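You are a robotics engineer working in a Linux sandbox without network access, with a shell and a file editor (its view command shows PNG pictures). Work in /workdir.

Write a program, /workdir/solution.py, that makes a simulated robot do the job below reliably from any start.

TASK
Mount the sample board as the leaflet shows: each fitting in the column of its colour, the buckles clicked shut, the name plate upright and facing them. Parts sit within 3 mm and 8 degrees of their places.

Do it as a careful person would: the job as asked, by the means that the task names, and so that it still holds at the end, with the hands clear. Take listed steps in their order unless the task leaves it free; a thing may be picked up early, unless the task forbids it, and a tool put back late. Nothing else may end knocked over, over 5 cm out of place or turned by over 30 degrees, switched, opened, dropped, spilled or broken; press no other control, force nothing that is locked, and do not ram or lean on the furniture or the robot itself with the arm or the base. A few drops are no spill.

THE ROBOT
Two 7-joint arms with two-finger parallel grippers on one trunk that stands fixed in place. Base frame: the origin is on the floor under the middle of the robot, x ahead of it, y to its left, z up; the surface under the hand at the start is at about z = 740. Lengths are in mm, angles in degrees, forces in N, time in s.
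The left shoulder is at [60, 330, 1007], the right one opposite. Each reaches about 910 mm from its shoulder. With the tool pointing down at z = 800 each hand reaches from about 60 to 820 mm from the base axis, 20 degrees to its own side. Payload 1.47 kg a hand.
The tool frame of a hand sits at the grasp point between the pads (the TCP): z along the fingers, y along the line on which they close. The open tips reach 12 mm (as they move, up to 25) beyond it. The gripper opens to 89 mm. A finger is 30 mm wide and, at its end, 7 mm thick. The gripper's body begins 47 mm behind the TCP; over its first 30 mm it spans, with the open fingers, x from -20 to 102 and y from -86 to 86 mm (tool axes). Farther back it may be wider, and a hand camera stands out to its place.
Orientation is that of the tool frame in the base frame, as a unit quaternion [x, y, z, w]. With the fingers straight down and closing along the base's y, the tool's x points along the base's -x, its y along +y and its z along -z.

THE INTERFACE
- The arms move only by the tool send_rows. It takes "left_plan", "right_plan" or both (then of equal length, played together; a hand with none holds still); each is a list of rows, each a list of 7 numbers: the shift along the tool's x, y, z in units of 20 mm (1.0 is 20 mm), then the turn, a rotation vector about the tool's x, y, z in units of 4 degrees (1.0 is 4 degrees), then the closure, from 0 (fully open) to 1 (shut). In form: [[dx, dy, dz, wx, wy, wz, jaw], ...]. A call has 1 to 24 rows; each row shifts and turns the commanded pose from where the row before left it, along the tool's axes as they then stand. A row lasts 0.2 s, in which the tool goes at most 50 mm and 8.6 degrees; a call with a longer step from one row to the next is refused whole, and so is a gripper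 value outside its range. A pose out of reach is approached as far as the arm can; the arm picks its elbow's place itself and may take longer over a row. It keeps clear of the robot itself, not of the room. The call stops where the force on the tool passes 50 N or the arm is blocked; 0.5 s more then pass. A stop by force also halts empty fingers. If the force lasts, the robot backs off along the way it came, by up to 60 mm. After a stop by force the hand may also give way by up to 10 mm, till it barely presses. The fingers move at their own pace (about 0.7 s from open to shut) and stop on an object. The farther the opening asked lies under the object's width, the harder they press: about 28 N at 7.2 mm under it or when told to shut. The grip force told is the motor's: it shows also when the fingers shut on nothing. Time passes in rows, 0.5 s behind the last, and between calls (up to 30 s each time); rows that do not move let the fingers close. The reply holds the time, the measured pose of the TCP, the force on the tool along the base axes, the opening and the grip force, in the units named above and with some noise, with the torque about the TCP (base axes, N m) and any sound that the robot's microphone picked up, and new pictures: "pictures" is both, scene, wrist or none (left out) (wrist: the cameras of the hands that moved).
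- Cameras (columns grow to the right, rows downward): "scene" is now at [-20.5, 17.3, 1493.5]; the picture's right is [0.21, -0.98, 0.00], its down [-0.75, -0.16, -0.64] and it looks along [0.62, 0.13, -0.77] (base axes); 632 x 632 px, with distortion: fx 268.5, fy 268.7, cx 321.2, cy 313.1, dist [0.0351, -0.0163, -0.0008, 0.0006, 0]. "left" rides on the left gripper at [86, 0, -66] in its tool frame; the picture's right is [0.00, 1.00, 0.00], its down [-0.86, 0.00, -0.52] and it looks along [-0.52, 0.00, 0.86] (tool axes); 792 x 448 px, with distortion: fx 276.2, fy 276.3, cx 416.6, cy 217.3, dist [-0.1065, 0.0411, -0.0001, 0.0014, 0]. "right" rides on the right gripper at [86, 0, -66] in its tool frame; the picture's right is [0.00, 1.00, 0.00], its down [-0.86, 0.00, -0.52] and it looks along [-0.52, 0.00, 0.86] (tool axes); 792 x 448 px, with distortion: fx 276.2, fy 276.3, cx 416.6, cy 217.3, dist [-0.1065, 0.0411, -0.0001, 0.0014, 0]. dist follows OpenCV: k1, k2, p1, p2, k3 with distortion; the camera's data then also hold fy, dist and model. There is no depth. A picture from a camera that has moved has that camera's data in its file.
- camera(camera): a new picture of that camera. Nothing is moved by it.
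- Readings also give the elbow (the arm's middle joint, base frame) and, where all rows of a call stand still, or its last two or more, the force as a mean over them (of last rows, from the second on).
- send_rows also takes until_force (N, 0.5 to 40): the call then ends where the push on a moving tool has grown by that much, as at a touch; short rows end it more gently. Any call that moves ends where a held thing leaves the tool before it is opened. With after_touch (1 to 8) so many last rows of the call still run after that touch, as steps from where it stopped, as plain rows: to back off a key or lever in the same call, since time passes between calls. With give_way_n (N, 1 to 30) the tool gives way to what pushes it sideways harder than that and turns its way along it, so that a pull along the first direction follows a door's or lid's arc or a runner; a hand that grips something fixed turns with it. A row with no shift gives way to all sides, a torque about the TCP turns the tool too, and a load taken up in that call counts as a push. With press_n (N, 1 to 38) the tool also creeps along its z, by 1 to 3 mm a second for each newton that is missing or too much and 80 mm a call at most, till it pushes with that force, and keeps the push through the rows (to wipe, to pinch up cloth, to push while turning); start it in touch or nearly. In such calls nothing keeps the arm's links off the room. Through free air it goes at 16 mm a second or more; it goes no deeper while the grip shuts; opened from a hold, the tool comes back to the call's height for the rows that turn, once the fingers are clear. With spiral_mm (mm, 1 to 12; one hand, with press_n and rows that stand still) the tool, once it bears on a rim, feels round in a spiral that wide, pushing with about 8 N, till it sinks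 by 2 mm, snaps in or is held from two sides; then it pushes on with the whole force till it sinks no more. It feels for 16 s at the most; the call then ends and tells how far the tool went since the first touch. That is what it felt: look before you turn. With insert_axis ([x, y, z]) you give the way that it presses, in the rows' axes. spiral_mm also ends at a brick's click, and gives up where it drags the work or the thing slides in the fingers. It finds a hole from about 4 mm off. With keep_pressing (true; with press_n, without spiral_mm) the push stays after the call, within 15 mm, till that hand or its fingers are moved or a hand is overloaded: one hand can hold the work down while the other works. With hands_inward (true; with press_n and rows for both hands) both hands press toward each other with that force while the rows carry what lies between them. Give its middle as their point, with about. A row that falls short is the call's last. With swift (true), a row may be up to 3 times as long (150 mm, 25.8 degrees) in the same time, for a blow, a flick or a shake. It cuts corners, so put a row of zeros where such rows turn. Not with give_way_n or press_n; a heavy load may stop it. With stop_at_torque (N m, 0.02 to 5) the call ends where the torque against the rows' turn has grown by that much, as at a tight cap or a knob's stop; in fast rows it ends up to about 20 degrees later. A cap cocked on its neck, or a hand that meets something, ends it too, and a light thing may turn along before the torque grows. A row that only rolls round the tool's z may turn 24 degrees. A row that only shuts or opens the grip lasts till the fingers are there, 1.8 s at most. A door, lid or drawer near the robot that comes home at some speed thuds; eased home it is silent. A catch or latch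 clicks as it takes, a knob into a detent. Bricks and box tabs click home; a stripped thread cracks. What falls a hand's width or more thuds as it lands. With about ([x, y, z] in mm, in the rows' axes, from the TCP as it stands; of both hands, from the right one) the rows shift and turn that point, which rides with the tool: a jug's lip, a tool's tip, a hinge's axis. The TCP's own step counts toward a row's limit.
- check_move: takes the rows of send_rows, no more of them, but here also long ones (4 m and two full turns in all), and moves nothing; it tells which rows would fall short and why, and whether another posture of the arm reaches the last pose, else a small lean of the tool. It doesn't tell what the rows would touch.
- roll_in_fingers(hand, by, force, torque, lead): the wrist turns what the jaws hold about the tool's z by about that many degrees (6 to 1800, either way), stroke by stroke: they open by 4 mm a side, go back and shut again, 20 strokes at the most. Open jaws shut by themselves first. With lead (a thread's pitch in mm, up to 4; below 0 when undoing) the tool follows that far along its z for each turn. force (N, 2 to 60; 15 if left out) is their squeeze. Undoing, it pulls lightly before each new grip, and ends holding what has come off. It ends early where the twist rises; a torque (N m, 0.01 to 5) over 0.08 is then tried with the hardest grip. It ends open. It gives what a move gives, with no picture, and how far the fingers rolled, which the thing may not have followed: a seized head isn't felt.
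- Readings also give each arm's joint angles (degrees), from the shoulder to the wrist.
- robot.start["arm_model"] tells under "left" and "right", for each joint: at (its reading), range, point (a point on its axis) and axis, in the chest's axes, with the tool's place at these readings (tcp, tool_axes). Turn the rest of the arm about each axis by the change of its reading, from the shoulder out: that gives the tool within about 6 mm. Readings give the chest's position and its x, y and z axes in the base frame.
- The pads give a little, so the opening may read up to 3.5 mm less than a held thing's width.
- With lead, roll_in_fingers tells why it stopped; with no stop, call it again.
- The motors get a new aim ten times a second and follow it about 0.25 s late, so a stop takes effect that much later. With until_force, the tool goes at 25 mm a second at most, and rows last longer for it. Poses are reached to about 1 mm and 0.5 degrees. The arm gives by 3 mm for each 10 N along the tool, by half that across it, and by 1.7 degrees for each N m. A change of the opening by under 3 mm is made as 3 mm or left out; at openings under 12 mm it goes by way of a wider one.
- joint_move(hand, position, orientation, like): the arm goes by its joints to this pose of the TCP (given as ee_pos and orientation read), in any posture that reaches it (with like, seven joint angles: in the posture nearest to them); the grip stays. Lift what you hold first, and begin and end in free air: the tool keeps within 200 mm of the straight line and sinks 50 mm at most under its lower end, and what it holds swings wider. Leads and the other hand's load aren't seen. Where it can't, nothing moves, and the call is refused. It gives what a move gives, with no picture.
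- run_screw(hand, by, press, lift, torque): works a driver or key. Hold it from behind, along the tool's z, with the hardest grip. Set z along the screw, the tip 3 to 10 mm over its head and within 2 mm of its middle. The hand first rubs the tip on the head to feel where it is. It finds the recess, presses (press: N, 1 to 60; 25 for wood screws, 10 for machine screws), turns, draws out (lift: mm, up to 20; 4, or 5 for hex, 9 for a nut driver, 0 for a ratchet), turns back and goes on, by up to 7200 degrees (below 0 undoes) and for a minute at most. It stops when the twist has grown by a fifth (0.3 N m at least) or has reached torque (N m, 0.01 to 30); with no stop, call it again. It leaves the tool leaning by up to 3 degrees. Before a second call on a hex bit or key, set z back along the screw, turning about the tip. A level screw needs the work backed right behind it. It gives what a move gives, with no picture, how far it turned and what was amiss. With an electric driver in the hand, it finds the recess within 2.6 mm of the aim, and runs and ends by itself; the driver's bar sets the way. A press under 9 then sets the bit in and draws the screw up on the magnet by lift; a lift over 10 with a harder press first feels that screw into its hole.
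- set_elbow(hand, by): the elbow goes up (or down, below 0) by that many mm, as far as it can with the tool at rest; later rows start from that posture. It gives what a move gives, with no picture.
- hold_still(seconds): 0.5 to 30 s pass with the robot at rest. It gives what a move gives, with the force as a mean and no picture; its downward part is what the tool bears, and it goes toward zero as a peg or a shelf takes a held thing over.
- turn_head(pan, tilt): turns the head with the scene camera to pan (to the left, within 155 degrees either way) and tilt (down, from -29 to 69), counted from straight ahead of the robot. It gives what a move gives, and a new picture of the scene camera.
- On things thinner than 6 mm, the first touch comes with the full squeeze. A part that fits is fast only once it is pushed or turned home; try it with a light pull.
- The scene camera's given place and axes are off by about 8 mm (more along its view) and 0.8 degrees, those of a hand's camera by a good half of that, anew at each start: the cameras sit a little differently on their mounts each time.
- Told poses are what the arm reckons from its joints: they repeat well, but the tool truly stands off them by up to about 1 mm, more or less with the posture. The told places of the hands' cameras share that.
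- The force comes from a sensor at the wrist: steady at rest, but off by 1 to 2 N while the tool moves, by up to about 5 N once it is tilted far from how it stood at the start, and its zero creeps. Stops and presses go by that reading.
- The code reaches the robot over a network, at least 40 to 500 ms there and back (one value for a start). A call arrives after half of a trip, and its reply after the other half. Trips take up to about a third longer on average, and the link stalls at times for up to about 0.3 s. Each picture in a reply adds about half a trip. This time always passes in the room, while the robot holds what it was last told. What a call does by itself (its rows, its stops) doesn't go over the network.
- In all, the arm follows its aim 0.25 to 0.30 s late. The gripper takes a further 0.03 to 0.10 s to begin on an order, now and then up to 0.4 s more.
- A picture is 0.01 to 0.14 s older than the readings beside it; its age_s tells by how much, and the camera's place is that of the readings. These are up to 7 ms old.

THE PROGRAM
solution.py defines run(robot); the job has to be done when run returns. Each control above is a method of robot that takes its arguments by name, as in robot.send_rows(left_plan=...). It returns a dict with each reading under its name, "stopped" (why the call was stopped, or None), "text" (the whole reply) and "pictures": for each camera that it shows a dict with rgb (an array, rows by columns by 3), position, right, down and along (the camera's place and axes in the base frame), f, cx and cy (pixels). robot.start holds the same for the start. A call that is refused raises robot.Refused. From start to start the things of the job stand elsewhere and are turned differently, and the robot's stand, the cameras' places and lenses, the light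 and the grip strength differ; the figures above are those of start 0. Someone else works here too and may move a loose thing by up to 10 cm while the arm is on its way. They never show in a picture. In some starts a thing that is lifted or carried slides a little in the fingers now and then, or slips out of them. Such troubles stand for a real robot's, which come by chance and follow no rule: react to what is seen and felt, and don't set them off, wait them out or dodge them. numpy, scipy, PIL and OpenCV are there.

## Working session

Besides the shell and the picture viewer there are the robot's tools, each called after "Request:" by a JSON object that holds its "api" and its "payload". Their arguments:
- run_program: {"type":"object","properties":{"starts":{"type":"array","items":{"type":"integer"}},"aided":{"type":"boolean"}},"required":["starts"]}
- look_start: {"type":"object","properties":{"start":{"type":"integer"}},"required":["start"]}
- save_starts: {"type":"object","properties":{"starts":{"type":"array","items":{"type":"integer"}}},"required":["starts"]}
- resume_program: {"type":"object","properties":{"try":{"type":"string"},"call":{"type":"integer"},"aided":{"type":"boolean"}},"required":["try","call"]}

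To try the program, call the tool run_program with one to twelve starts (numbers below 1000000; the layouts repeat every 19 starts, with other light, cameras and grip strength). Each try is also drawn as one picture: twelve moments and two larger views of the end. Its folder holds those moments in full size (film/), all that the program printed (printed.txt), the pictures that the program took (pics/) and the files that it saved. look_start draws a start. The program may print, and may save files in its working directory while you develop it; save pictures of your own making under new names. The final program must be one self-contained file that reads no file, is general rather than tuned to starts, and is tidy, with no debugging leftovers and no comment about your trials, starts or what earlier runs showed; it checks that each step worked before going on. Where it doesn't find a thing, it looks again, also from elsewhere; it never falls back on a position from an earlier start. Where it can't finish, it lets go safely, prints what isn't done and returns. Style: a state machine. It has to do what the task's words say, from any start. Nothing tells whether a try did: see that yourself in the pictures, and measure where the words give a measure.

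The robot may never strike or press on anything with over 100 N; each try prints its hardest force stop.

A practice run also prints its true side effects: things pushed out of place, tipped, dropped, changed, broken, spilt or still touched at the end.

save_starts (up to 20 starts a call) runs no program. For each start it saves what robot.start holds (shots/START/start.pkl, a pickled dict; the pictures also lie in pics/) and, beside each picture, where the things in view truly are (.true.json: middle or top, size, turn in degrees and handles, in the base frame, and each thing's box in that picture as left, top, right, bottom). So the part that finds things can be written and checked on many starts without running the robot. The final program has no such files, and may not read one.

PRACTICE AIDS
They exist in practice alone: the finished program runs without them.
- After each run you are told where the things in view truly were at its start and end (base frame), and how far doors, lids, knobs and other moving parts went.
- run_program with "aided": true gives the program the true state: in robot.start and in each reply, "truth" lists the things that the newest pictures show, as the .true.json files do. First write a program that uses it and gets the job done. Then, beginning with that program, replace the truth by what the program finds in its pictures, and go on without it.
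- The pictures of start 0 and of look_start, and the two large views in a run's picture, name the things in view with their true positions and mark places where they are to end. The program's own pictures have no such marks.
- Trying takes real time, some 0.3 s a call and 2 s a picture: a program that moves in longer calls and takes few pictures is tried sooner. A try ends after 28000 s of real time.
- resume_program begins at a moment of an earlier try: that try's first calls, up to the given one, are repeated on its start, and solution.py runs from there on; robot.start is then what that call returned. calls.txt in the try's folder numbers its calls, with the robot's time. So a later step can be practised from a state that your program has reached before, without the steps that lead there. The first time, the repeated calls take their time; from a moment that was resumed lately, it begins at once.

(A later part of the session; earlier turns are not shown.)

Request:
{"api": "run_program", "payload": {"starts": [800,801,802,803,804,805,806,807,808,809,810,811]}}

```text
start 800: the program ran to its end; ended at 1003 s after 574 calls; force stops 0; side effects: none; picture: runs/053_start800/film.png
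truly, at the start (base frame, mm): orange buckle housing middle [595.0, 478.0, 746.0], turned -80.0 degrees; orange strap slider middle [618.0, 343.0, 744.0], turned -48.0 degrees; orange strap ring middle [560.0, 280.0, 744.0], turned -134.0 degrees; orange barrel lock middle [595.0, -157.0, 755.0], turned -104.0 degrees; orange cord end middle [496.0, -281.0, 749.0], turned 104.0 degrees; purple buckle housing middle [729.0, -136.0, 746.0], turned -117.0 degrees; purple strap slider middle [753.0, 313.0, 744.0], turned 94.0 degrees; purple strap ring middle [459.0, 483.0, 744.0], turned -109.0 degrees; purple barrel lock middle [421.0, -86.0, 755.0], turned -138.0 degrees; purple cord end middle [626.0, -258.0, 749.0], turned -16.0 degrees; white buckle housing middle [436.0, 411.0, 746.0], turned -96.0 degrees; white strap slider middle [572.0, -211.0, 744.0], turned 78.0 degrees; white strap ring middle [821.0, 428.0, 744.0], turned 162.0 degrees; white barrel lock middle [752.0, -291.0, 755.0], turned -9.0 degrees; white cord end middle [530.0, 598.0, 749.0], turned 11.0 degrees; name plate middle [568.0, -399.0, 756.0], turned 5.0 degrees
truly, at the end (base frame, mm): orange buckle housing middle [543.0, 165.0, 762.0], turned -90.0 degrees; orange strap slider middle [593.0, 165.0, 760.0], turned -90.0 degrees; orange strap ring middle [635.0, 165.0, 760.0], turned -90.0 degrees; orange barrel lock middle [680.0, 187.0, 771.0], turned -90.0 degrees; orange cord end middle [680.0, 143.0, 765.0], turned 135.0 degrees; purple buckle housing middle [543.0, 70.0, 762.0], turned -90.0 degrees; purple strap slider middle [594.0, 70.0, 760.0], turned -90.0 degrees; purple strap ring middle [636.0, 70.0, 760.0], turned -89.0 degrees; purple barrel lock middle [680.0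, 92.0, 771.0], turned 92.0 degrees; purple cord end middle [680.0, 48.0, 765.0], turned -17.0 degrees; white buckle housing middle [543.0, -24.0, 762.0], turned -90.0 degrees; white strap slider middle [594.0, -25.0, 760.0], turned 90.0 degrees; white strap ring middle [637.0, -25.0, 760.0], turned -90.0 degrees; white barrel lock middle [680.0, -3.0, 771.0], turned 90.0 degrees; white cord end middle [680.0, -47.0, 765.0], turned 70.0 degrees; name plate middle [708.0, 70.0, 773.0], turned -90.0 degrees
The board is mounted.

start 801: the program ran to its end; ended at 1257 s after 670 calls; force stops 0; side effects: none; picture: runs/053_start801/film.png
truly, at the start (base frame, mm): orange buckle housing middle [594.0, 296.0, 746.0], turned -117.0 degrees; orange strap slider middle [514.0, 393.0, 744.0], turned 155.0 degrees; orange strap ring middle [553.0, 235.0, 744.0], turned -101.0 degrees; orange barrel lock middle [384.0, -487.0, 755.0], turned -22.0 degrees; orange cord end middle [788.0, -341.0, 749.0], turned -52.0 degrees; purple buckle housing middle [576.0, -188.0, 746.0], turned -84.0 degrees; purple strap slider middle [431.0, 510.0, 744.0], turned 88.0 degrees; purple strap ring middle [712.0, 409.0, 744.0], turned 103.0 degrees; purple barrel lock middle [637.0, -448.0, 755.0], turned -127.0 degrees; purple cord end middle [375.0, -87.0, 749.0], turned -165.0 degrees; white buckle housing middle [412.0, 363.0, 746.0], turned -106.0 degrees; white strap slider middle [399.0, -362.0, 744.0], turned 83.0 degrees; white strap ring middle [360.0, 104.0, 744.0], turned 87.0 degrees; white barrel lock middle [492.0, -373.0, 755.0], turned 45.0 degrees; white cord end middle [717.0, 342.0, 749.0], turned -79.0 degrees; name plate middle [625.0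, -277.0, 756.0], turned 42.0 degrees
truly, at the end (base frame, mm): orange buckle housing middle [493.0, 115.0, 762.0], turned -90.0 degrees; orange strap slider middle [544.0, 115.0, 760.0], turned 90.0 degrees; orange strap ring middle [584.0, 115.0, 760.0], turned -90.0 degrees; orange barrel lock middle [630.0, 137.0, 771.0], turned -89.0 degrees; orange cord end middle [630.0, 93.0, 765.0], turned -22.0 degrees; purple buckle housing middle [493.0, 21.0, 762.0], turned -90.0 degrees; purple strap slider middle [545.0, 20.0, 760.0], turned -90.0 degrees; purple strap ring middle [585.0, 21.0, 760.0], turned -89.0 degrees; purple barrel lock middle [630.0, 43.0, 771.0], turned -91.0 degrees; purple cord end middle [630.0, -2.0, 765.0], turned -150.0 degrees; white buckle housing middle [493.0, -75.0, 762.0], turned -90.0 degrees; white strap slider middle [545.0, -74.0, 760.0], turned -90.0 degrees; white strap ring middle [587.0, -74.0, 760.0], turned -90.0 degrees; white barrel lock middle [630.0, -53.0, 771.0], turned 90.0 degrees; white cord end middle [630.0, -97.0, 765.0], turned -117.0 degrees; name plate middle [658.0, 20.0, 773.0], turned -90.0 degrees
The white barrel lock slipped out of the fingers.
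The white barrel lock slipped out of the fingers.
The board is mounted.

start 802: the program ran to its end; ended at 863 s after 546 calls; force stops 0; side effects: none; picture: runs/053_start802/film.png
truly, at the start (base frame, mm): orange buckle housing middle [515.0, 292.0, 746.0], turned -82.0 degrees; orange strap slider middle [625.0, 302.0, 744.0], turned -142.0 degrees; orange strap ring middle [559.0, 229.0, 744.0], turned 37.0 degrees; orange barrel lock middle [726.0, -313.0, 755.0], turned -117.0 degrees; orange cord end middle [535.0, -444.0, 749.0], turned -137.0 degrees; purple buckle housing middle [580.0, -304.0, 746.0], turned -90.0 degrees; purple strap slider middle [442.0, 118.0, 744.0], turned -107.0 degrees; purple strap ring middle [629.0, 147.0, 744.0], turned 134.0 degrees; purple barrel lock middle [457.0, -281.0, 755.0], turned -128.0 degrees; purple cord end middle [372.0, -190.0, 749.0], turned -95.0 degrees; white buckle housing middle [400.0, 336.0, 746.0], turned -105.0 degrees; white strap slider middle [414.0, -478.0, 744.0], turned -13.0 degrees; white strap ring middle [571.0, 121.0, 744.0], turned 80.0 degrees; white barrel lock middle [362.0, -240.0, 755.0], turned -65.0 degrees; white cord end middle [679.0, 358.0, 749.0], turned -173.0 degrees; name plate middle [690.0, -550.0, 756.0], turned 28.0 degrees
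truly, at the end (base frame, mm): orange buckle housing middle [493.0, 15.0, 762.0], turned -90.0 degrees; orange strap slider middle [544.0, 15.0, 760.0], turned 90.0 degrees; orange strap ring middle [584.0, 15.0, 760.0], turned -90.0 degrees; orange barrel lock middle [630.0, 37.0, 771.0], turned -87.0 degrees; orange cord end middle [630.0, -7.0, 765.0], turned -92.0 degrees; purple buckle housing middle [493.0, -79.0, 762.0], turned -90.0 degrees; purple strap slider middle [544.0, -80.0, 760.0], turned -90.0 degrees; purple strap ring middle [586.0, -80.0, 760.0], turned -90.0 degrees; purple barrel lock middle [630.0, -57.0, 771.0], turned -88.0 degrees; purple cord end middle [630.0, -102.0, 765.0], turned -95.0 degrees; white buckle housing middle [493.0, -176.0, 762.0], turned -90.0 degrees; white strap slider middle [545.0, -174.0, 760.0], turned 90.0 degrees; white strap ring middle [587.0, -174.0, 760.0], turned -90.0 degrees; white barrel lock middle [630.0, -153.0, 771.0], turned 89.0 degrees; white cord end middle [630.0, -197.0, 765.0], turned -113.0 degrees; name plate middle [658.0, -80.0, 773.0], turned -90.0 degrees
The board is mounted.

start 803: the program ran to its end; ended at 910 s after 507 calls; force stops 0; side effects: none; picture: runs/053_start803/film.png
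truly, at the start (base frame, mm): orange buckle housing middle [499.0, 286.0, 746.0], turned -74.0 degrees; orange strap slider middle [713.0, 331.0, 744.0], turned -107.0 degrees; orange strap ring middle [468.0, 147.0, 744.0], turned 91.0 degrees; orange barrel lock middle [568.0, -382.0, 755.0], turned 63.0 degrees; orange cord end middle [302.0, -314.0, 749.0], turned -136.0 degrees; purple buckle housing middle [564.0, -278.0, 746.0], turned -68.0 degrees; purple strap slider middle [336.0, 260.0, 744.0], turned -174.0 degrees; purple strap ring middle [313.0, 212.0, 744.0], turned 8.0 degrees; purple barrel lock middle [353.0, -394.0, 755.0], turned -9.0 degrees; purple cord end middle [488.0, -375.0, 749.0], turned -8.0 degrees; white buckle housing middle [387.0, 327.0, 746.0], turned -99.0 degrees; white strap slider middle [517.0, -517.0, 744.0], turned -142.0 degrees; white strap ring middle [527.0, 223.0, 744.0], turned 155.0 degrees; white barrel lock middle [476.0, -331.0, 755.0], turned -123.0 degrees; white cord end middle [407.0, 259.0, 749.0], turned 32.0 degrees; name plate middle [645.0, -423.0, 756.0], turned 120.0 degrees
truly, at the end (base frame, mm): orange buckle housing middle [443.0, 15.0, 762.0], turned -90.0 degrees; orange strap slider middle [494.0, 15.0, 760.0], turned 90.0 degrees; orange strap ring middle [535.0, 15.0, 760.0], turned -90.0 degrees; orange barrel lock middle [580.0, 38.0, 771.0], turned 90.0 degrees; orange cord end middle [580.0, -7.0, 765.0], turned -106.0 degrees; purple buckle housing middle [443.0, -79.0, 762.0], turned -90.0 degrees; purple strap slider middle [495.0, -80.0, 760.0], turned 90.0 degrees; purple strap ring middle [536.0, -80.0, 760.0], turned -90.0 degrees; purple barrel lock middle [580.0, -57.0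, 771.0], turned 91.0 degrees; purple cord end middle [580.0, -101.0, 765.0], turned 22.0 degrees; white buckle housing middle [443.0, -175.0, 762.0], turned -89.0 degrees; white strap slider middle [494.0, -174.0, 760.0], turned -90.0 degrees; white strap ring middle [536.0, -175.0, 760.0], turned -90.0 degrees; white barrel lock middle [580.0, -152.0, 771.0], turned -90.0 degrees; white cord end middle [581.0, -197.0, 765.0], turned 0.0 degrees; name plate middle [609.0, -79.0, 773.0], turned -90.0 degrees
The board is mounted.

start 804: the program ran to its end; ended at 887 s after 516 calls; force stops 0; side effects: none; picture: runs/053_start804/film.png
truly, at the start (base frame, mm): orange buckle housing middle [502.0, 479.0, 746.0], turned -87.0 degrees; orange strap slider middle [503.0, 307.0, 744.0], turned 22.0 degrees; orange strap ring middle [288.0, 600.0, 744.0], turned -122.0 degrees; orange barrel lock middle [288.0, -68.0, 755.0], turned -169.0 degrees; orange cord end middle [626.0, 24.0, 749.0], turned 55.0 degrees; purple buckle housing middle [487.0, -74.0, 746.0], turned -94.0 degrees; purple strap slider middle [655.0, 422.0, 744.0], turned -158.0 degrees; purple strap ring middle [416.0, 579.0, 744.0], turned -155.0 degrees; purple barrel lock middle [522.0, -142.0, 755.0], turned 97.0 degrees; purple cord end middle [255.0, 18.0, 749.0], turned -52.0 degrees; white buckle housing middle [312.0, 414.0, 746.0], turned -140.0 degrees; white strap slider middle [302.0, -250.0, 744.0], turned 107.0 degrees; white strap ring middle [492.0, 371.0, 744.0], turned -124.0 degrees; white barrel lock middle [362.0, -245.0, 755.0], turned -25.0 degrees; white cord end middle [450.0, 434.0, 749.0], turned 92.0 degrees; name plate middle [445.0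, -170.0, 756.0], turned 80.0 degrees
truly, at the end (base frame, mm): orange buckle housing middle [392.0, 215.0, 762.0], turned -90.0 degrees; orange strap slider middle [444.0, 215.0, 760.0], turned -90.0 degrees; orange strap ring middle [484.0, 215.0, 760.0], turned -90.0 degrees; orange barrel lock middle [529.0, 237.0, 771.0], turned 91.0 degrees; orange cord end middle [530.0, 194.0, 765.0], turned 70.0 degrees; purple buckle housing middle [393.0, 119.0, 762.0], turned -90.0 degrees; purple strap slider middle [444.0, 120.0, 760.0], turned 90.0 degrees; purple strap ring middle [486.0, 120.0, 760.0], turned -90.0 degrees; purple barrel lock middle [530.0, 143.0, 771.0], turned 95.0 degrees; purple cord end middle [530.0, 98.0, 765.0], turned -22.0 degrees; white buckle housing middle [393.0, 25.0, 762.0], turned -90.0 degrees; white strap slider middle [444.0, 25.0, 760.0], turned -90.0 degrees; white strap ring middle [486.0, 25.0, 760.0], turned -89.0 degrees; white barrel lock middle [530.0, 47.0, 771.0], turned 90.0 degrees; white cord end middle [530.0, 3.0, 765.0], turned 48.0 degrees; name plate middle [558.0, 120.0, 773.0], turned -90.0 degrees
The board is mounted.

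start 805: the program ran to its end; ended at 906 s after 516 calls; force stops 0; side effects: none; picture: runs/053_start805/film.png
truly, at the start (base frame, mm): orange buckle housing middle [549.0, 459.0, 746.0], turned -76.0 degrees; orange strap slider middle [592.0, 383.0, 744.0], turned -84.0 degrees; orange strap ring middle [641.0, 388.0, 744.0], turned -15.0 degrees; orange barrel lock middle [349.0, -9.0, 755.0], turned 34.0 degrees; orange cord end middle [668.0, -152.0, 749.0], turned 139.0 degrees; purple buckle housing middle [605.0, -123.0, 746.0], turned -65.0 degrees; purple strap slider middle [692.0, 317.0, 744.0], turned -81.0 degrees; purple strap ring middle [617.0, 321.0, 744.0], turned 30.0 degrees; purple barrel lock middle [363.0, -364.0, 755.0], turned 32.0 degrees; purple cord end middle [460.0, -79.0, 749.0], turned -156.0 degrees; white buckle housing middle [414.0, 434.0, 746.0], turned -79.0 degrees; white strap slider middle [391.0, -284.0, 744.0], turned -85.0 degrees; white strap ring middle [620.0, 528.0, 744.0], turned 172.0 degrees; white barrel lock middle [604.0, -331.0, 755.0], turned -149.0 degrees; white cord end middle [452.0, 516.0, 749.0], turned -98.0 degrees; name plate middle [558.0, -191.0, 756.0], turned 19.0 degrees
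truly, at the end (base frame, mm): orange buckle housing middle [492.0, 215.0, 762.0], turned -90.0 degrees; orange strap slider middle [544.0, 215.0, 760.0], turned 90.0 degrees; orange strap ring middle [584.0, 215.0, 760.0], turned -90.0 degrees; orange barrel lock middle [630.0, 238.0, 771.0], turned 91.0 degrees; orange cord end middle [630.0, 193.0, 765.0], turned 171.0 degrees; purple buckle housing middle [493.0, 120.0, 762.0], turned -90.0 degrees; purple strap slider middle [544.0, 120.0, 760.0], turned -90.0 degrees; purple strap ring middle [586.0, 120.0, 760.0], turned -90.0 degrees; purple barrel lock middle [630.0, 143.0, 771.0], turned 90.0 degrees; purple cord end middle [630.0, 98.0, 765.0], turned -141.0 degrees; white buckle housing middle [493.0, 25.0, 762.0], turned -90.0 degrees; white strap slider middle [545.0, 26.0, 760.0], turned 90.0 degrees; white strap ring middle [586.0, 26.0, 760.0], turned -90.0 degrees; white barrel lock middle [630.0, 48.0, 771.0], turned -92.0 degrees; white cord end middle [630.0, 3.0, 765.0], turned -143.0 degrees; name plate middle [658.0, 120.0, 773.0], turned -90.0 degrees
The board is mounted.

start 806: the program ran to its end; ended at 850 s after 504 calls; force stops 0; side effects: none; picture: runs/053_start806/film.png
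truly, at the start (base frame, mm): orange buckle housing middle [284.0, 395.0, 746.0], turned -100.0 degrees; orange strap slider middle [551.0, 508.0, 744.0], turned 176.0 degrees; orange strap ring middle [460.0, 282.0, 744.0], turned -21.0 degrees; orange barrel lock middle [644.0, -85.0, 755.0], turned 8.0 degrees; orange cord end middle [275.0, 33.0, 749.0], turned 156.0 degrees; purple buckle housing middle [462.0, -182.0, 746.0], turned -87.0 degrees; purple strap slider middle [268.0, 259.0, 744.0], turned 84.0 degrees; purple strap ring middle [465.0, 385.0, 744.0], turned -13.0 degrees; purple barrel lock middle [259.0, -50.0, 755.0], turned 98.0 degrees; purple cord end middle [272.0, -198.0, 749.0], turned 131.0 degrees; white buckle housing middle [286.0, 463.0, 746.0], turned -111.0 degrees; white strap slider middle [325.0, -341.0, 744.0], turned 108.0 degrees; white strap ring middle [599.0, 315.0, 744.0], turned 89.0 degrees; white barrel lock middle [276.0, -361.0, 755.0], turned -15.0 degrees; white cord end middle [353.0, 412.0, 749.0], turned -147.0 degrees; name plate middle [580.0, -185.0, 756.0], turned -64.0 degrees
truly, at the end (base frame, mm): orange buckle housing middle [393.0, 166.0, 762.0], turned -90.0 degrees; orange strap slider middle [444.0, 165.0, 760.0], turned 90.0 degrees; orange strap ring middle [485.0, 165.0, 760.0], turned -90.0 degrees; orange barrel lock middle [530.0, 187.0, 771.0], turned 87.0 degrees; orange cord end middle [530.0, 143.0, 765.0], turned 141.0 degrees; purple buckle housing middle [393.0, 71.0, 762.0], turned -90.0 degrees; purple strap slider middle [444.0, 70.0, 760.0], turned 90.0 degrees; purple strap ring middle [485.0, 69.0, 760.0], turned -90.0 degrees; purple barrel lock middle [530.0, 93.0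, 771.0], turned 91.0 degrees; purple cord end middle [530.0, 48.0, 765.0], turned 131.0 degrees; white buckle housing middle [393.0, -25.0, 762.0], turned -89.0 degrees; white strap slider middle [445.0, -24.0, 760.0], turned -90.0 degrees; white strap ring middle [487.0, -25.0, 760.0], turned -90.0 degrees; white barrel lock middle [530.0, -3.0, 771.0], turned 90.0 degrees; white cord end middle [530.0, -47.0, 765.0], turned 169.0 degrees; name plate middle [558.0, 70.0, 773.0], turned -90.0 degrees
The board is mounted.

start 807: the program ran to its end; ended at 986 s after 512 calls; force stops 0; side effects: none; picture: runs/053_start807/film.png
truly, at the start (base frame, mm): orange buckle housing middle [501.0, 436.0, 746.0], turned -81.0 degrees; orange strap slider middle [541.0, 374.0, 744.0], turned 80.0 degrees; orange strap ring middle [344.0, 527.0, 744.0], turned -101.0 degrees; orange barrel lock middle [366.0, -376.0, 755.0], turned -84.0 degrees; orange cord end middle [371.0, -226.0, 749.0], turned -28.0 degrees; purple buckle housing middle [548.0, -230.0, 746.0], turned -129.0 degrees; purple strap slider middle [473.0, 376.0, 744.0], turned -3.0 degrees; purple strap ring middle [527.0, 249.0, 744.0], turned 116.0 degrees; purple barrel lock middle [603.0, -344.0, 755.0], turned -127.0 degrees; purple cord end middle [351.0, -177.0, 749.0], turned 177.0 degrees; white buckle housing middle [372.0, 371.0, 746.0], turned -124.0 degrees; white strap slider middle [425.0, -478.0, 744.0], turned -45.0 degrees; white strap ring middle [534.0, 306.0, 744.0], turned 176.0 degrees; white barrel lock middle [502.0, -360.0, 755.0], turned -89.0 degrees; white cord end middle [305.0, 290.0, 749.0], turned 114.0 degrees; name plate middle [443.0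, -176.0, 756.0], turned 165.0 degrees
truly, at the end (base frame, mm): orange buckle housing middle [443.0, 115.0, 762.0], turned -90.0 degrees; orange strap slider middle [494.0, 115.0, 760.0], turned -89.0 degrees; orange strap ring middle [535.0, 115.0, 760.0], turned -90.0 degrees; orange barrel lock middle [580.0, 138.0, 771.0], turned 91.0 degrees; orange cord end middle [580.0, 94.0, 765.0], turned -13.0 degrees; purple buckle housing middle [443.0, 20.0, 762.0], turned -90.0 degrees; purple strap slider middle [495.0, 20.0, 760.0], turned -89.0 degrees; purple strap ring middle [536.0, 21.0, 760.0], turned -90.0 degrees; purple barrel lock middle [580.0, 42.0, 771.0], turned -89.0 degrees; purple cord end middle [580.0, -1.0, 765.0], turned 178.0 degrees; white buckle housing middle [444.0, -75.0, 762.0], turned -90.0 degrees; white strap slider middle [494.0, -74.0, 760.0], turned 90.0 degrees; white strap ring middle [536.0, -75.0, 760.0], turned -90.0 degrees; white barrel lock middle [580.0, -53.0, 771.0], turned 90.0 degrees; white cord end middle [580.0, -97.0, 765.0], turned 85.0 degrees; name plate middle [608.0, 21.0, 773.0], turned -89.0 degrees
The board is mounted.

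start 808: the program ran to its end; ended at 902 s after 490 calls; force stops 0; side effects: none; picture: runs/053_start808/film.png
truly, at the start (base frame, mm): orange buckle housing middle [580.0, 312.0, 746.0], turned -134.0 degrees; orange strap slider middle [566.0, 239.0, 744.0], turned -53.0 degrees; orange strap ring middle [719.0, 512.0, 744.0], turned 49.0 degrees; orange barrel lock middle [349.0, 56.0, 755.0], turned -125.0 degrees; orange cord end middle [721.0, -25.0, 749.0], turned -102.0 degrees; purple buckle housing middle [524.0, -226.0, 746.0], turned -113.0 degrees; purple strap slider middle [691.0, 369.0, 744.0], turned 37.0 degrees; purple strap ring middle [704.0, 268.0, 744.0], turned -48.0 degrees; purple barrel lock middle [622.0, -254.0, 755.0], turned -86.0 degrees; purple cord end middle [349.0, -65.0, 749.0], turned -8.0 degrees; white buckle housing middle [419.0, 338.0, 746.0], turned -99.0 degrees; white strap slider middle [380.0, -314.0, 744.0], turned -91.0 degrees; white strap ring middle [587.0, 418.0, 744.0], turned -3.0 degrees; white barrel lock middle [499.0, -436.0, 755.0], turned 143.0 degrees; white cord end middle [728.0, 213.0, 749.0], turned 100.0 degrees; name plate middle [816.0, -277.0, 756.0], turned 22.0 degrees
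truly, at the end (base frame, mm): orange buckle housing middle [493.0, 115.0, 762.0], turned -90.0 degrees; orange strap slider middle [545.0, 115.0, 760.0], turned -90.0 degrees; orange strap ring middle [585.0, 115.0, 760.0], turned -89.0 degrees; orange barrel lock middle [630.0, 137.0, 771.0], turned -92.0 degrees; orange cord end middle [630.0, 94.0, 765.0], turned -132.0 degrees; purple buckle housing middle [493.0, 20.0, 762.0], turned -90.0 degrees; purple strap slider middle [544.0, 20.0, 760.0], turned -90.0 degrees; purple strap ring middle [586.0, 21.0, 760.0], turned -90.0 degrees; purple barrel lock middle [630.0, 43.0, 771.0], turned 91.0 degrees; purple cord end middle [630.0, -1.0, 765.0], turned -23.0 degrees; white buckle housing middle [493.0, -75.0, 762.0], turned -90.0 degrees; white strap slider middle [545.0, -74.0, 760.0], turned 90.0 degrees; white strap ring middle [586.0, -75.0, 760.0], turned -90.0 degrees; white barrel lock middle [630.0, -53.0, 771.0], turned -91.0 degrees; white cord end middle [631.0, -97.0, 765.0], turned 71.0 degrees; name plate middle [658.0, 20.0, 773.0], turned -89.0 degrees
The board is mounted.

start 809: the program ran to its end; ended at 938 s after 629 calls; force stops 0; side effects: none; picture: runs/053_start809/film.png
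truly, at the start (base frame, mm): orange buckle housing middle [590.0, 456.0, 746.0], turned -127.0 degrees; orange strap slider middle [532.0, 350.0, 744.0], turned -3.0 degrees; orange strap ring middle [515.0, 432.0, 744.0], turned 73.0 degrees; orange barrel lock middle [356.0, -232.0, 755.0], turned 159.0 degrees; orange cord end middle [304.0, 55.0, 749.0], turned 160.0 degrees; purple buckle housing middle [484.0, -83.0, 746.0], turned -63.0 degrees; purple strap slider middle [310.0, 153.0, 744.0], turned -154.0 degrees; purple strap ring middle [352.0, 549.0, 744.0], turned 58.0 degrees; purple barrel lock middle [638.0, -130.0, 755.0], turned -162.0 degrees; purple cord end middle [472.0, -192.0, 749.0], turned 70.0 degrees; white buckle housing middle [389.0, 432.0, 746.0], turned -92.0 degrees; white strap slider middle [394.0, -282.0, 744.0], turned 168.0 degrees; white strap ring middle [612.0, 338.0, 744.0], turned 88.0 degrees; white barrel lock middle [335.0, -294.0, 755.0], turned 89.0 degrees; white cord end middle [316.0, 482.0, 749.0], turned 33.0 degrees; name plate middle [619.0, -217.0, 756.0], turned 103.0 degrees
truly, at the end (base frame, mm): orange buckle housing middle [443.0, 215.0, 762.0], turned -90.0 degrees; orange strap slider middle [494.0, 215.0, 760.0], turned -90.0 degrees; orange strap ring middle [534.0, 214.0, 760.0], turned -91.0 degrees; orange barrel lock middle [580.0, 236.0, 771.0], turned 91.0 degrees; orange cord end middle [580.0, 192.0, 765.0], turned -155.0 degrees; purple buckle housing middle [442.0, 120.0, 762.0], turned -91.0 degrees; purple strap slider middle [494.0, 120.0, 760.0], turned -90.0 degrees; purple strap ring middle [535.0, 119.0, 760.0], turned -90.0 degrees; purple barrel lock middle [579.0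, 142.0, 771.0], turned -90.0 degrees; purple cord end middle [580.0, 98.0, 765.0], turned 100.0 degrees; white buckle housing middle [442.0, 26.0, 762.0], turned -91.0 degrees; white strap slider middle [494.0, 25.0, 760.0], turned -91.0 degrees; white strap ring middle [536.0, 25.0, 760.0], turned -90.0 degrees; white barrel lock middle [579.0, 47.0, 771.0], turned -92.0 degrees; white cord end middle [579.0, 2.0, 765.0], turned -27.0 degrees; name plate middle [607.0, 120.0, 773.0], turned -90.0 degrees
The board is mounted.

start 810: the program ran to its end; ended at 1057 s after 635 calls; force stops 0; side effects: none; picture: runs/053_start810/film.png
truly, at the start (base frame, mm): orange buckle housing middle [522.0, 378.0, 746.0], turned -85.0 degrees; orange strap slider middle [511.0, 547.0, 744.0], turned -168.0 degrees; orange strap ring middle [506.0, 440.0, 744.0], turned 31.0 degrees; orange barrel lock middle [618.0, -80.0, 755.0], turned -25.0 degrees; orange cord end middle [350.0, -150.0, 749.0], turned -96.0 degrees; purple buckle housing middle [460.0, -137.0, 746.0], turned -110.0 degrees; purple strap slider middle [338.0, 551.0, 744.0], turned 173.0 degrees; purple strap ring middle [479.0, 281.0, 744.0], turned -60.0 degrees; purple barrel lock middle [487.0, -277.0, 755.0], turned -24.0 degrees; purple cord end middle [613.0, -285.0, 749.0], turned 65.0 degrees; white buckle housing middle [301.0, 398.0, 746.0], turned -104.0 degrees; white strap slider middle [532.0, -420.0, 744.0], turned -126.0 degrees; white strap ring middle [632.0, 468.0, 744.0], turned -139.0 degrees; white barrel lock middle [295.0, -238.0, 755.0], turned -56.0 degrees; white cord end middle [408.0, 333.0, 749.0], turned 132.0 degrees; name plate middle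 [586.0, -180.0, 756.0], turned -70.0 degrees
truly, at the end (base frame, mm): orange buckle housing middle [392.0, 165.0, 762.0], turned -90.0 degrees; orange strap slider middle [444.0, 165.0, 760.0], turned 90.0 degrees; orange strap ring middle [485.0, 165.0, 760.0], turned -90.0 degrees; orange barrel lock middle [530.0, 187.0, 771.0], turned -90.0 degrees; orange cord end middle [530.0, 143.0, 765.0], turned 36.0 degrees; purple buckle housing middle [393.0, 71.0, 762.0], turned -90.0 degrees; purple strap slider middle [445.0, 70.0, 760.0], turned 90.0 degrees; purple strap ring middle [486.0, 70.0, 760.0], turned -90.0 degrees; purple barrel lock middle [530.0, 93.0, 771.0], turned 90.0 degrees; purple cord end middle [530.0, 48.0, 765.0], turned 96.0 degrees; white buckle housing middle [393.0, -26.0, 762.0], turned -90.0 degrees; white strap slider middle [444.0, -24.0, 760.0], turned -90.0 degrees; white strap ring middle [486.0, -25.0, 760.0], turned -91.0 degrees; white barrel lock middle [530.0, -3.0, 771.0], turned 91.0 degrees; white cord end middle [530.0, -47.0, 765.0], turned 103.0 degrees; name plate middle [558.0, 70.0, 773.0], turned -90.0 degrees
The orange barrel lock slipped out of the fingers.
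The orange cord end slipped out of the fingers.
The board is mounted.

start 811: the program ran to its end; ended at 1073 s after 575 calls; force stops 0; side effects: none; picture: runs/053_start811/film.png
truly, at the start (base frame, mm): orange buckle housing middle [613.0, 249.0, 746.0], turned -116.0 degrees; orange strap slider middle [577.0, 334.0, 744.0], turned 52.0 degrees; orange strap ring middle [630.0, 321.0, 744.0], turned -110.0 degrees; orange barrel lock middle [636.0, -380.0, 755.0], turned 175.0 degrees; orange cord end middle [726.0, -356.0, 749.0], turned -129.0 degrees; purple buckle housing middle [712.0, -282.0, 746.0], turned -104.0 degrees; purple strap slider middle [788.0, 168.0, 744.0], turned 138.0 degrees; purple strap ring middle [749.0, 350.0, 744.0], turned -21.0 degrees; purple barrel lock middle [677.0, -434.0, 755.0], turned 126.0 degrees; purple cord end middle [576.0, -494.0, 749.0], turned -115.0 degrees; white buckle housing middle [465.0, 245.0, 746.0], turned -119.0 degrees; white strap slider middle [475.0, -545.0, 744.0], turned -74.0 degrees; white strap ring middle [687.0, 145.0, 744.0], turned 100.0 degrees; white barrel lock middle [638.0, -278.0, 755.0], turned -9.0 degrees; white cord end middle [550.0, 235.0, 749.0], turned 1.0 degrees; name plate middle [723.0, -593.0, 756.0], turned -93.0 degrees
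truly, at the end (base frame, mm): orange buckle housing middle [543.0, 15.0, 762.0], turned -90.0 degrees; orange strap slider middle [594.0, 15.0, 760.0], turned -90.0 degrees; orange strap ring middle [635.0, 15.0, 760.0], turned -90.0 degrees; orange barrel lock middle [680.0, 37.0, 771.0], turned 90.0 degrees; orange cord end middle [680.0, -7.0, 765.0], turned -128.0 degrees; purple buckle housing middle [543.0, -79.0, 762.0], turned -89.0 degrees; purple strap slider middle [594.0, -80.0, 760.0], turned 90.0 degrees; purple strap ring middle [635.0, -80.0, 760.0], turned -90.0 degrees; purple barrel lock middle [680.0, -57.0, 771.0], turned -89.0 degrees; purple cord end middle [680.0, -102.0, 765.0], turned -71.0 degrees; white buckle housing middle [543.0, -175.0, 762.0], turned -90.0 degrees; white strap slider middle [594.0, -174.0, 760.0], turned 90.0 degrees; white strap ring middle [637.0, -174.0, 760.0], turned -90.0 degrees; white barrel lock middle [681.0, -153.0, 771.0], turned 88.0 degrees; white cord end middle [680.0, -196.0, 765.0], turned 61.0 degrees; name plate middle [708.0, -80.0, 773.0], turned -90.0 degrees
The purple barrel lock slipped out of the fingers.
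The board is mounted.
```

```bash
cd /workdir && python dev/endcheck.py 053; cat dev/endcheck.py | head -30; grep -n "\.area\|linear_sum" src/*.py
```

```text
800 {'purple': (-1.1, 0.9, -1.2, 0.1)}
801 {'purple': (-0.5, 0.2, 0.3, 0.3), 'orange': (-1.0, 1.1, 4.0, 0.7), 'white': (3.4, -4.9, 2.4, 0.6)}
802 {'orange': (-0.1, -4.8, 1.0, 0.5), 'white': (-0.0, -3.4, -8.6, 0.4)}
803 {'purple': (-3.9, 0.6, 0.1, 0.1), 'orange': (1.3, -0.0, 2.1, 0.4), 'white': (-0.6, -4.6, 0.6, 0.5)}
804 {'white': (4.6, -1.8, -3.2, 0.7), 'orange': (1.6, 0.5, -1.4, 0.4)}
805 {'white': (-0.4, 4.1, 0.3, 0.6), 'purple': (-0.3, 1.0, 0.4, 0.5), 'orange': (-0.0, -1.7, 1.8, 0.6)}
806 {'purple': (-0.2, -0.0, 0.8, 0.5), 'white': (1.9, -2.5, -1.1, 0.7), 'orange': (-0.2, -0.7, -2.7, 0.5)}
807 {'orange': (-0.9, -2.7, -0.8, 0.5), 'white': (4.1, -3.9, -4.7, 0.7)}
808 {'purple': (-1.2, 0.3, 1.8, 0.6), 'white': (1.9, -1.7, -1.5, 0.7), 'orange': (-1.5, 1.2, -1.4, 0.4)}
809 {'purple': (-1.1, 0.7, 0.0, 0.1), 'orange': (-1.7, -0.4, 3.1, 0.4), 'white': (-0.4, -6.4, 0.2, 0.5)}
810 {'purple': (1.9, 1.2, 1.6, 0.2), 'white': (1.1, -0.7, -1.3, 0.7), 'orange': (-2.2, -4.6, -1.1, 0.5)}
811 {}
exec(open('/workdir/dev/lg.py').read())
def note(*a): pass
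tiles=[]
for d in sorted(glob.glob(f'/workdir/runs/{sys.argv[1]}_start*')):
    fs=[f[:-4] for f in glob.glob(d+'/pics/*.png') if 'scene' not in f]
    fs.sort(key=lambda f:int(f.split('/')[-1].split('_')[0]))
    out={}; best=None
    for f in fs[-2:]:
        p=json.load(open(f+'.json')); p['rgb']=cv2.imread(f+'.png')[...,::-1]
        cam=told_pose(p); mount=np.eye(4); mount[:3,:3]=np.array([[0,1,0],[-.857,0,-.515],[-.515,0,.857]]).T; mount[:3,3]=CAMERA_AT
        v=View(p,cam,cam@inv(mount))
        rough,s=spot_board(v,756,(510,20),200,range(-6,7,2),0.7)
        W=World(); W.board=rough
        for q in W.parts: q.locate(W.target(q),1)
        hid=v.hand_mask(25)|W.cover_of_parts(v,W.parts,6)
        b,sh=fit_board(v,rough,hid,(14,10,7,4,2.5,1.5),(15,1.0))
        W.board=frame(*b[:2,3],756,heading(b)); v.pose=W.board@inv(b)@v.pose
        for q in W.parts: q.locate(W.target(q),1)
        for q in W.parts:
            if q.kind=='buckle prong':
                back=Shape().prism(rectangle(-26,-2,-q.shape.high[1]+1,q.shape.high[1]-1),0,12,[rectangle(-21,-9.3,5-q.shape.high[1],q.shape.high[1]-5)]).prism(rectangle(-17,-13.3,5-q.shape.high[1],q.shape.high[1]-5),3,9).done()
                if v.shows(apply(q.pose,back.points)):
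                    P,sc=fit_shape([v],back,raised(q.pose,-.6),ON_A_LEVEL,W.backdrop(q,q.pose),7)
                    m=difference(P,q.pose); r=resolution(v,q.middle)
                    if r*sc>out.get(q.colour,(0,))[0]: out[q.colour]=(r*sc,m[0],m[1],m[5],sc)
        x,y=np.meshgrid(np.arange(140,-135,-.8),np.arange(155,-155,-.8),indexing='ij')
        px=v.project(apply(W.board,np.dstack([x,y,x*0+10]))).astype(np.float32)
        im=cv2.remap(v.rgb,px,None,cv2.INTER_LINEAR); w=cv2.remap((~v.hand_mask(3)).astype('f'),px,None,cv2.INTER_LINEAR)*resolution(v,apply(W.board,np.dstack([x,y,x*0])))
        if best is None: best=[im,w]
        else: best[0][w>best[1]]=im[w>best[1]]
src/a_shapes.py:14:from scipy.optimize import least_squares, linear_sum_assignment
src/c_find.py:164:        left, top, width, height, self.area = stats
```

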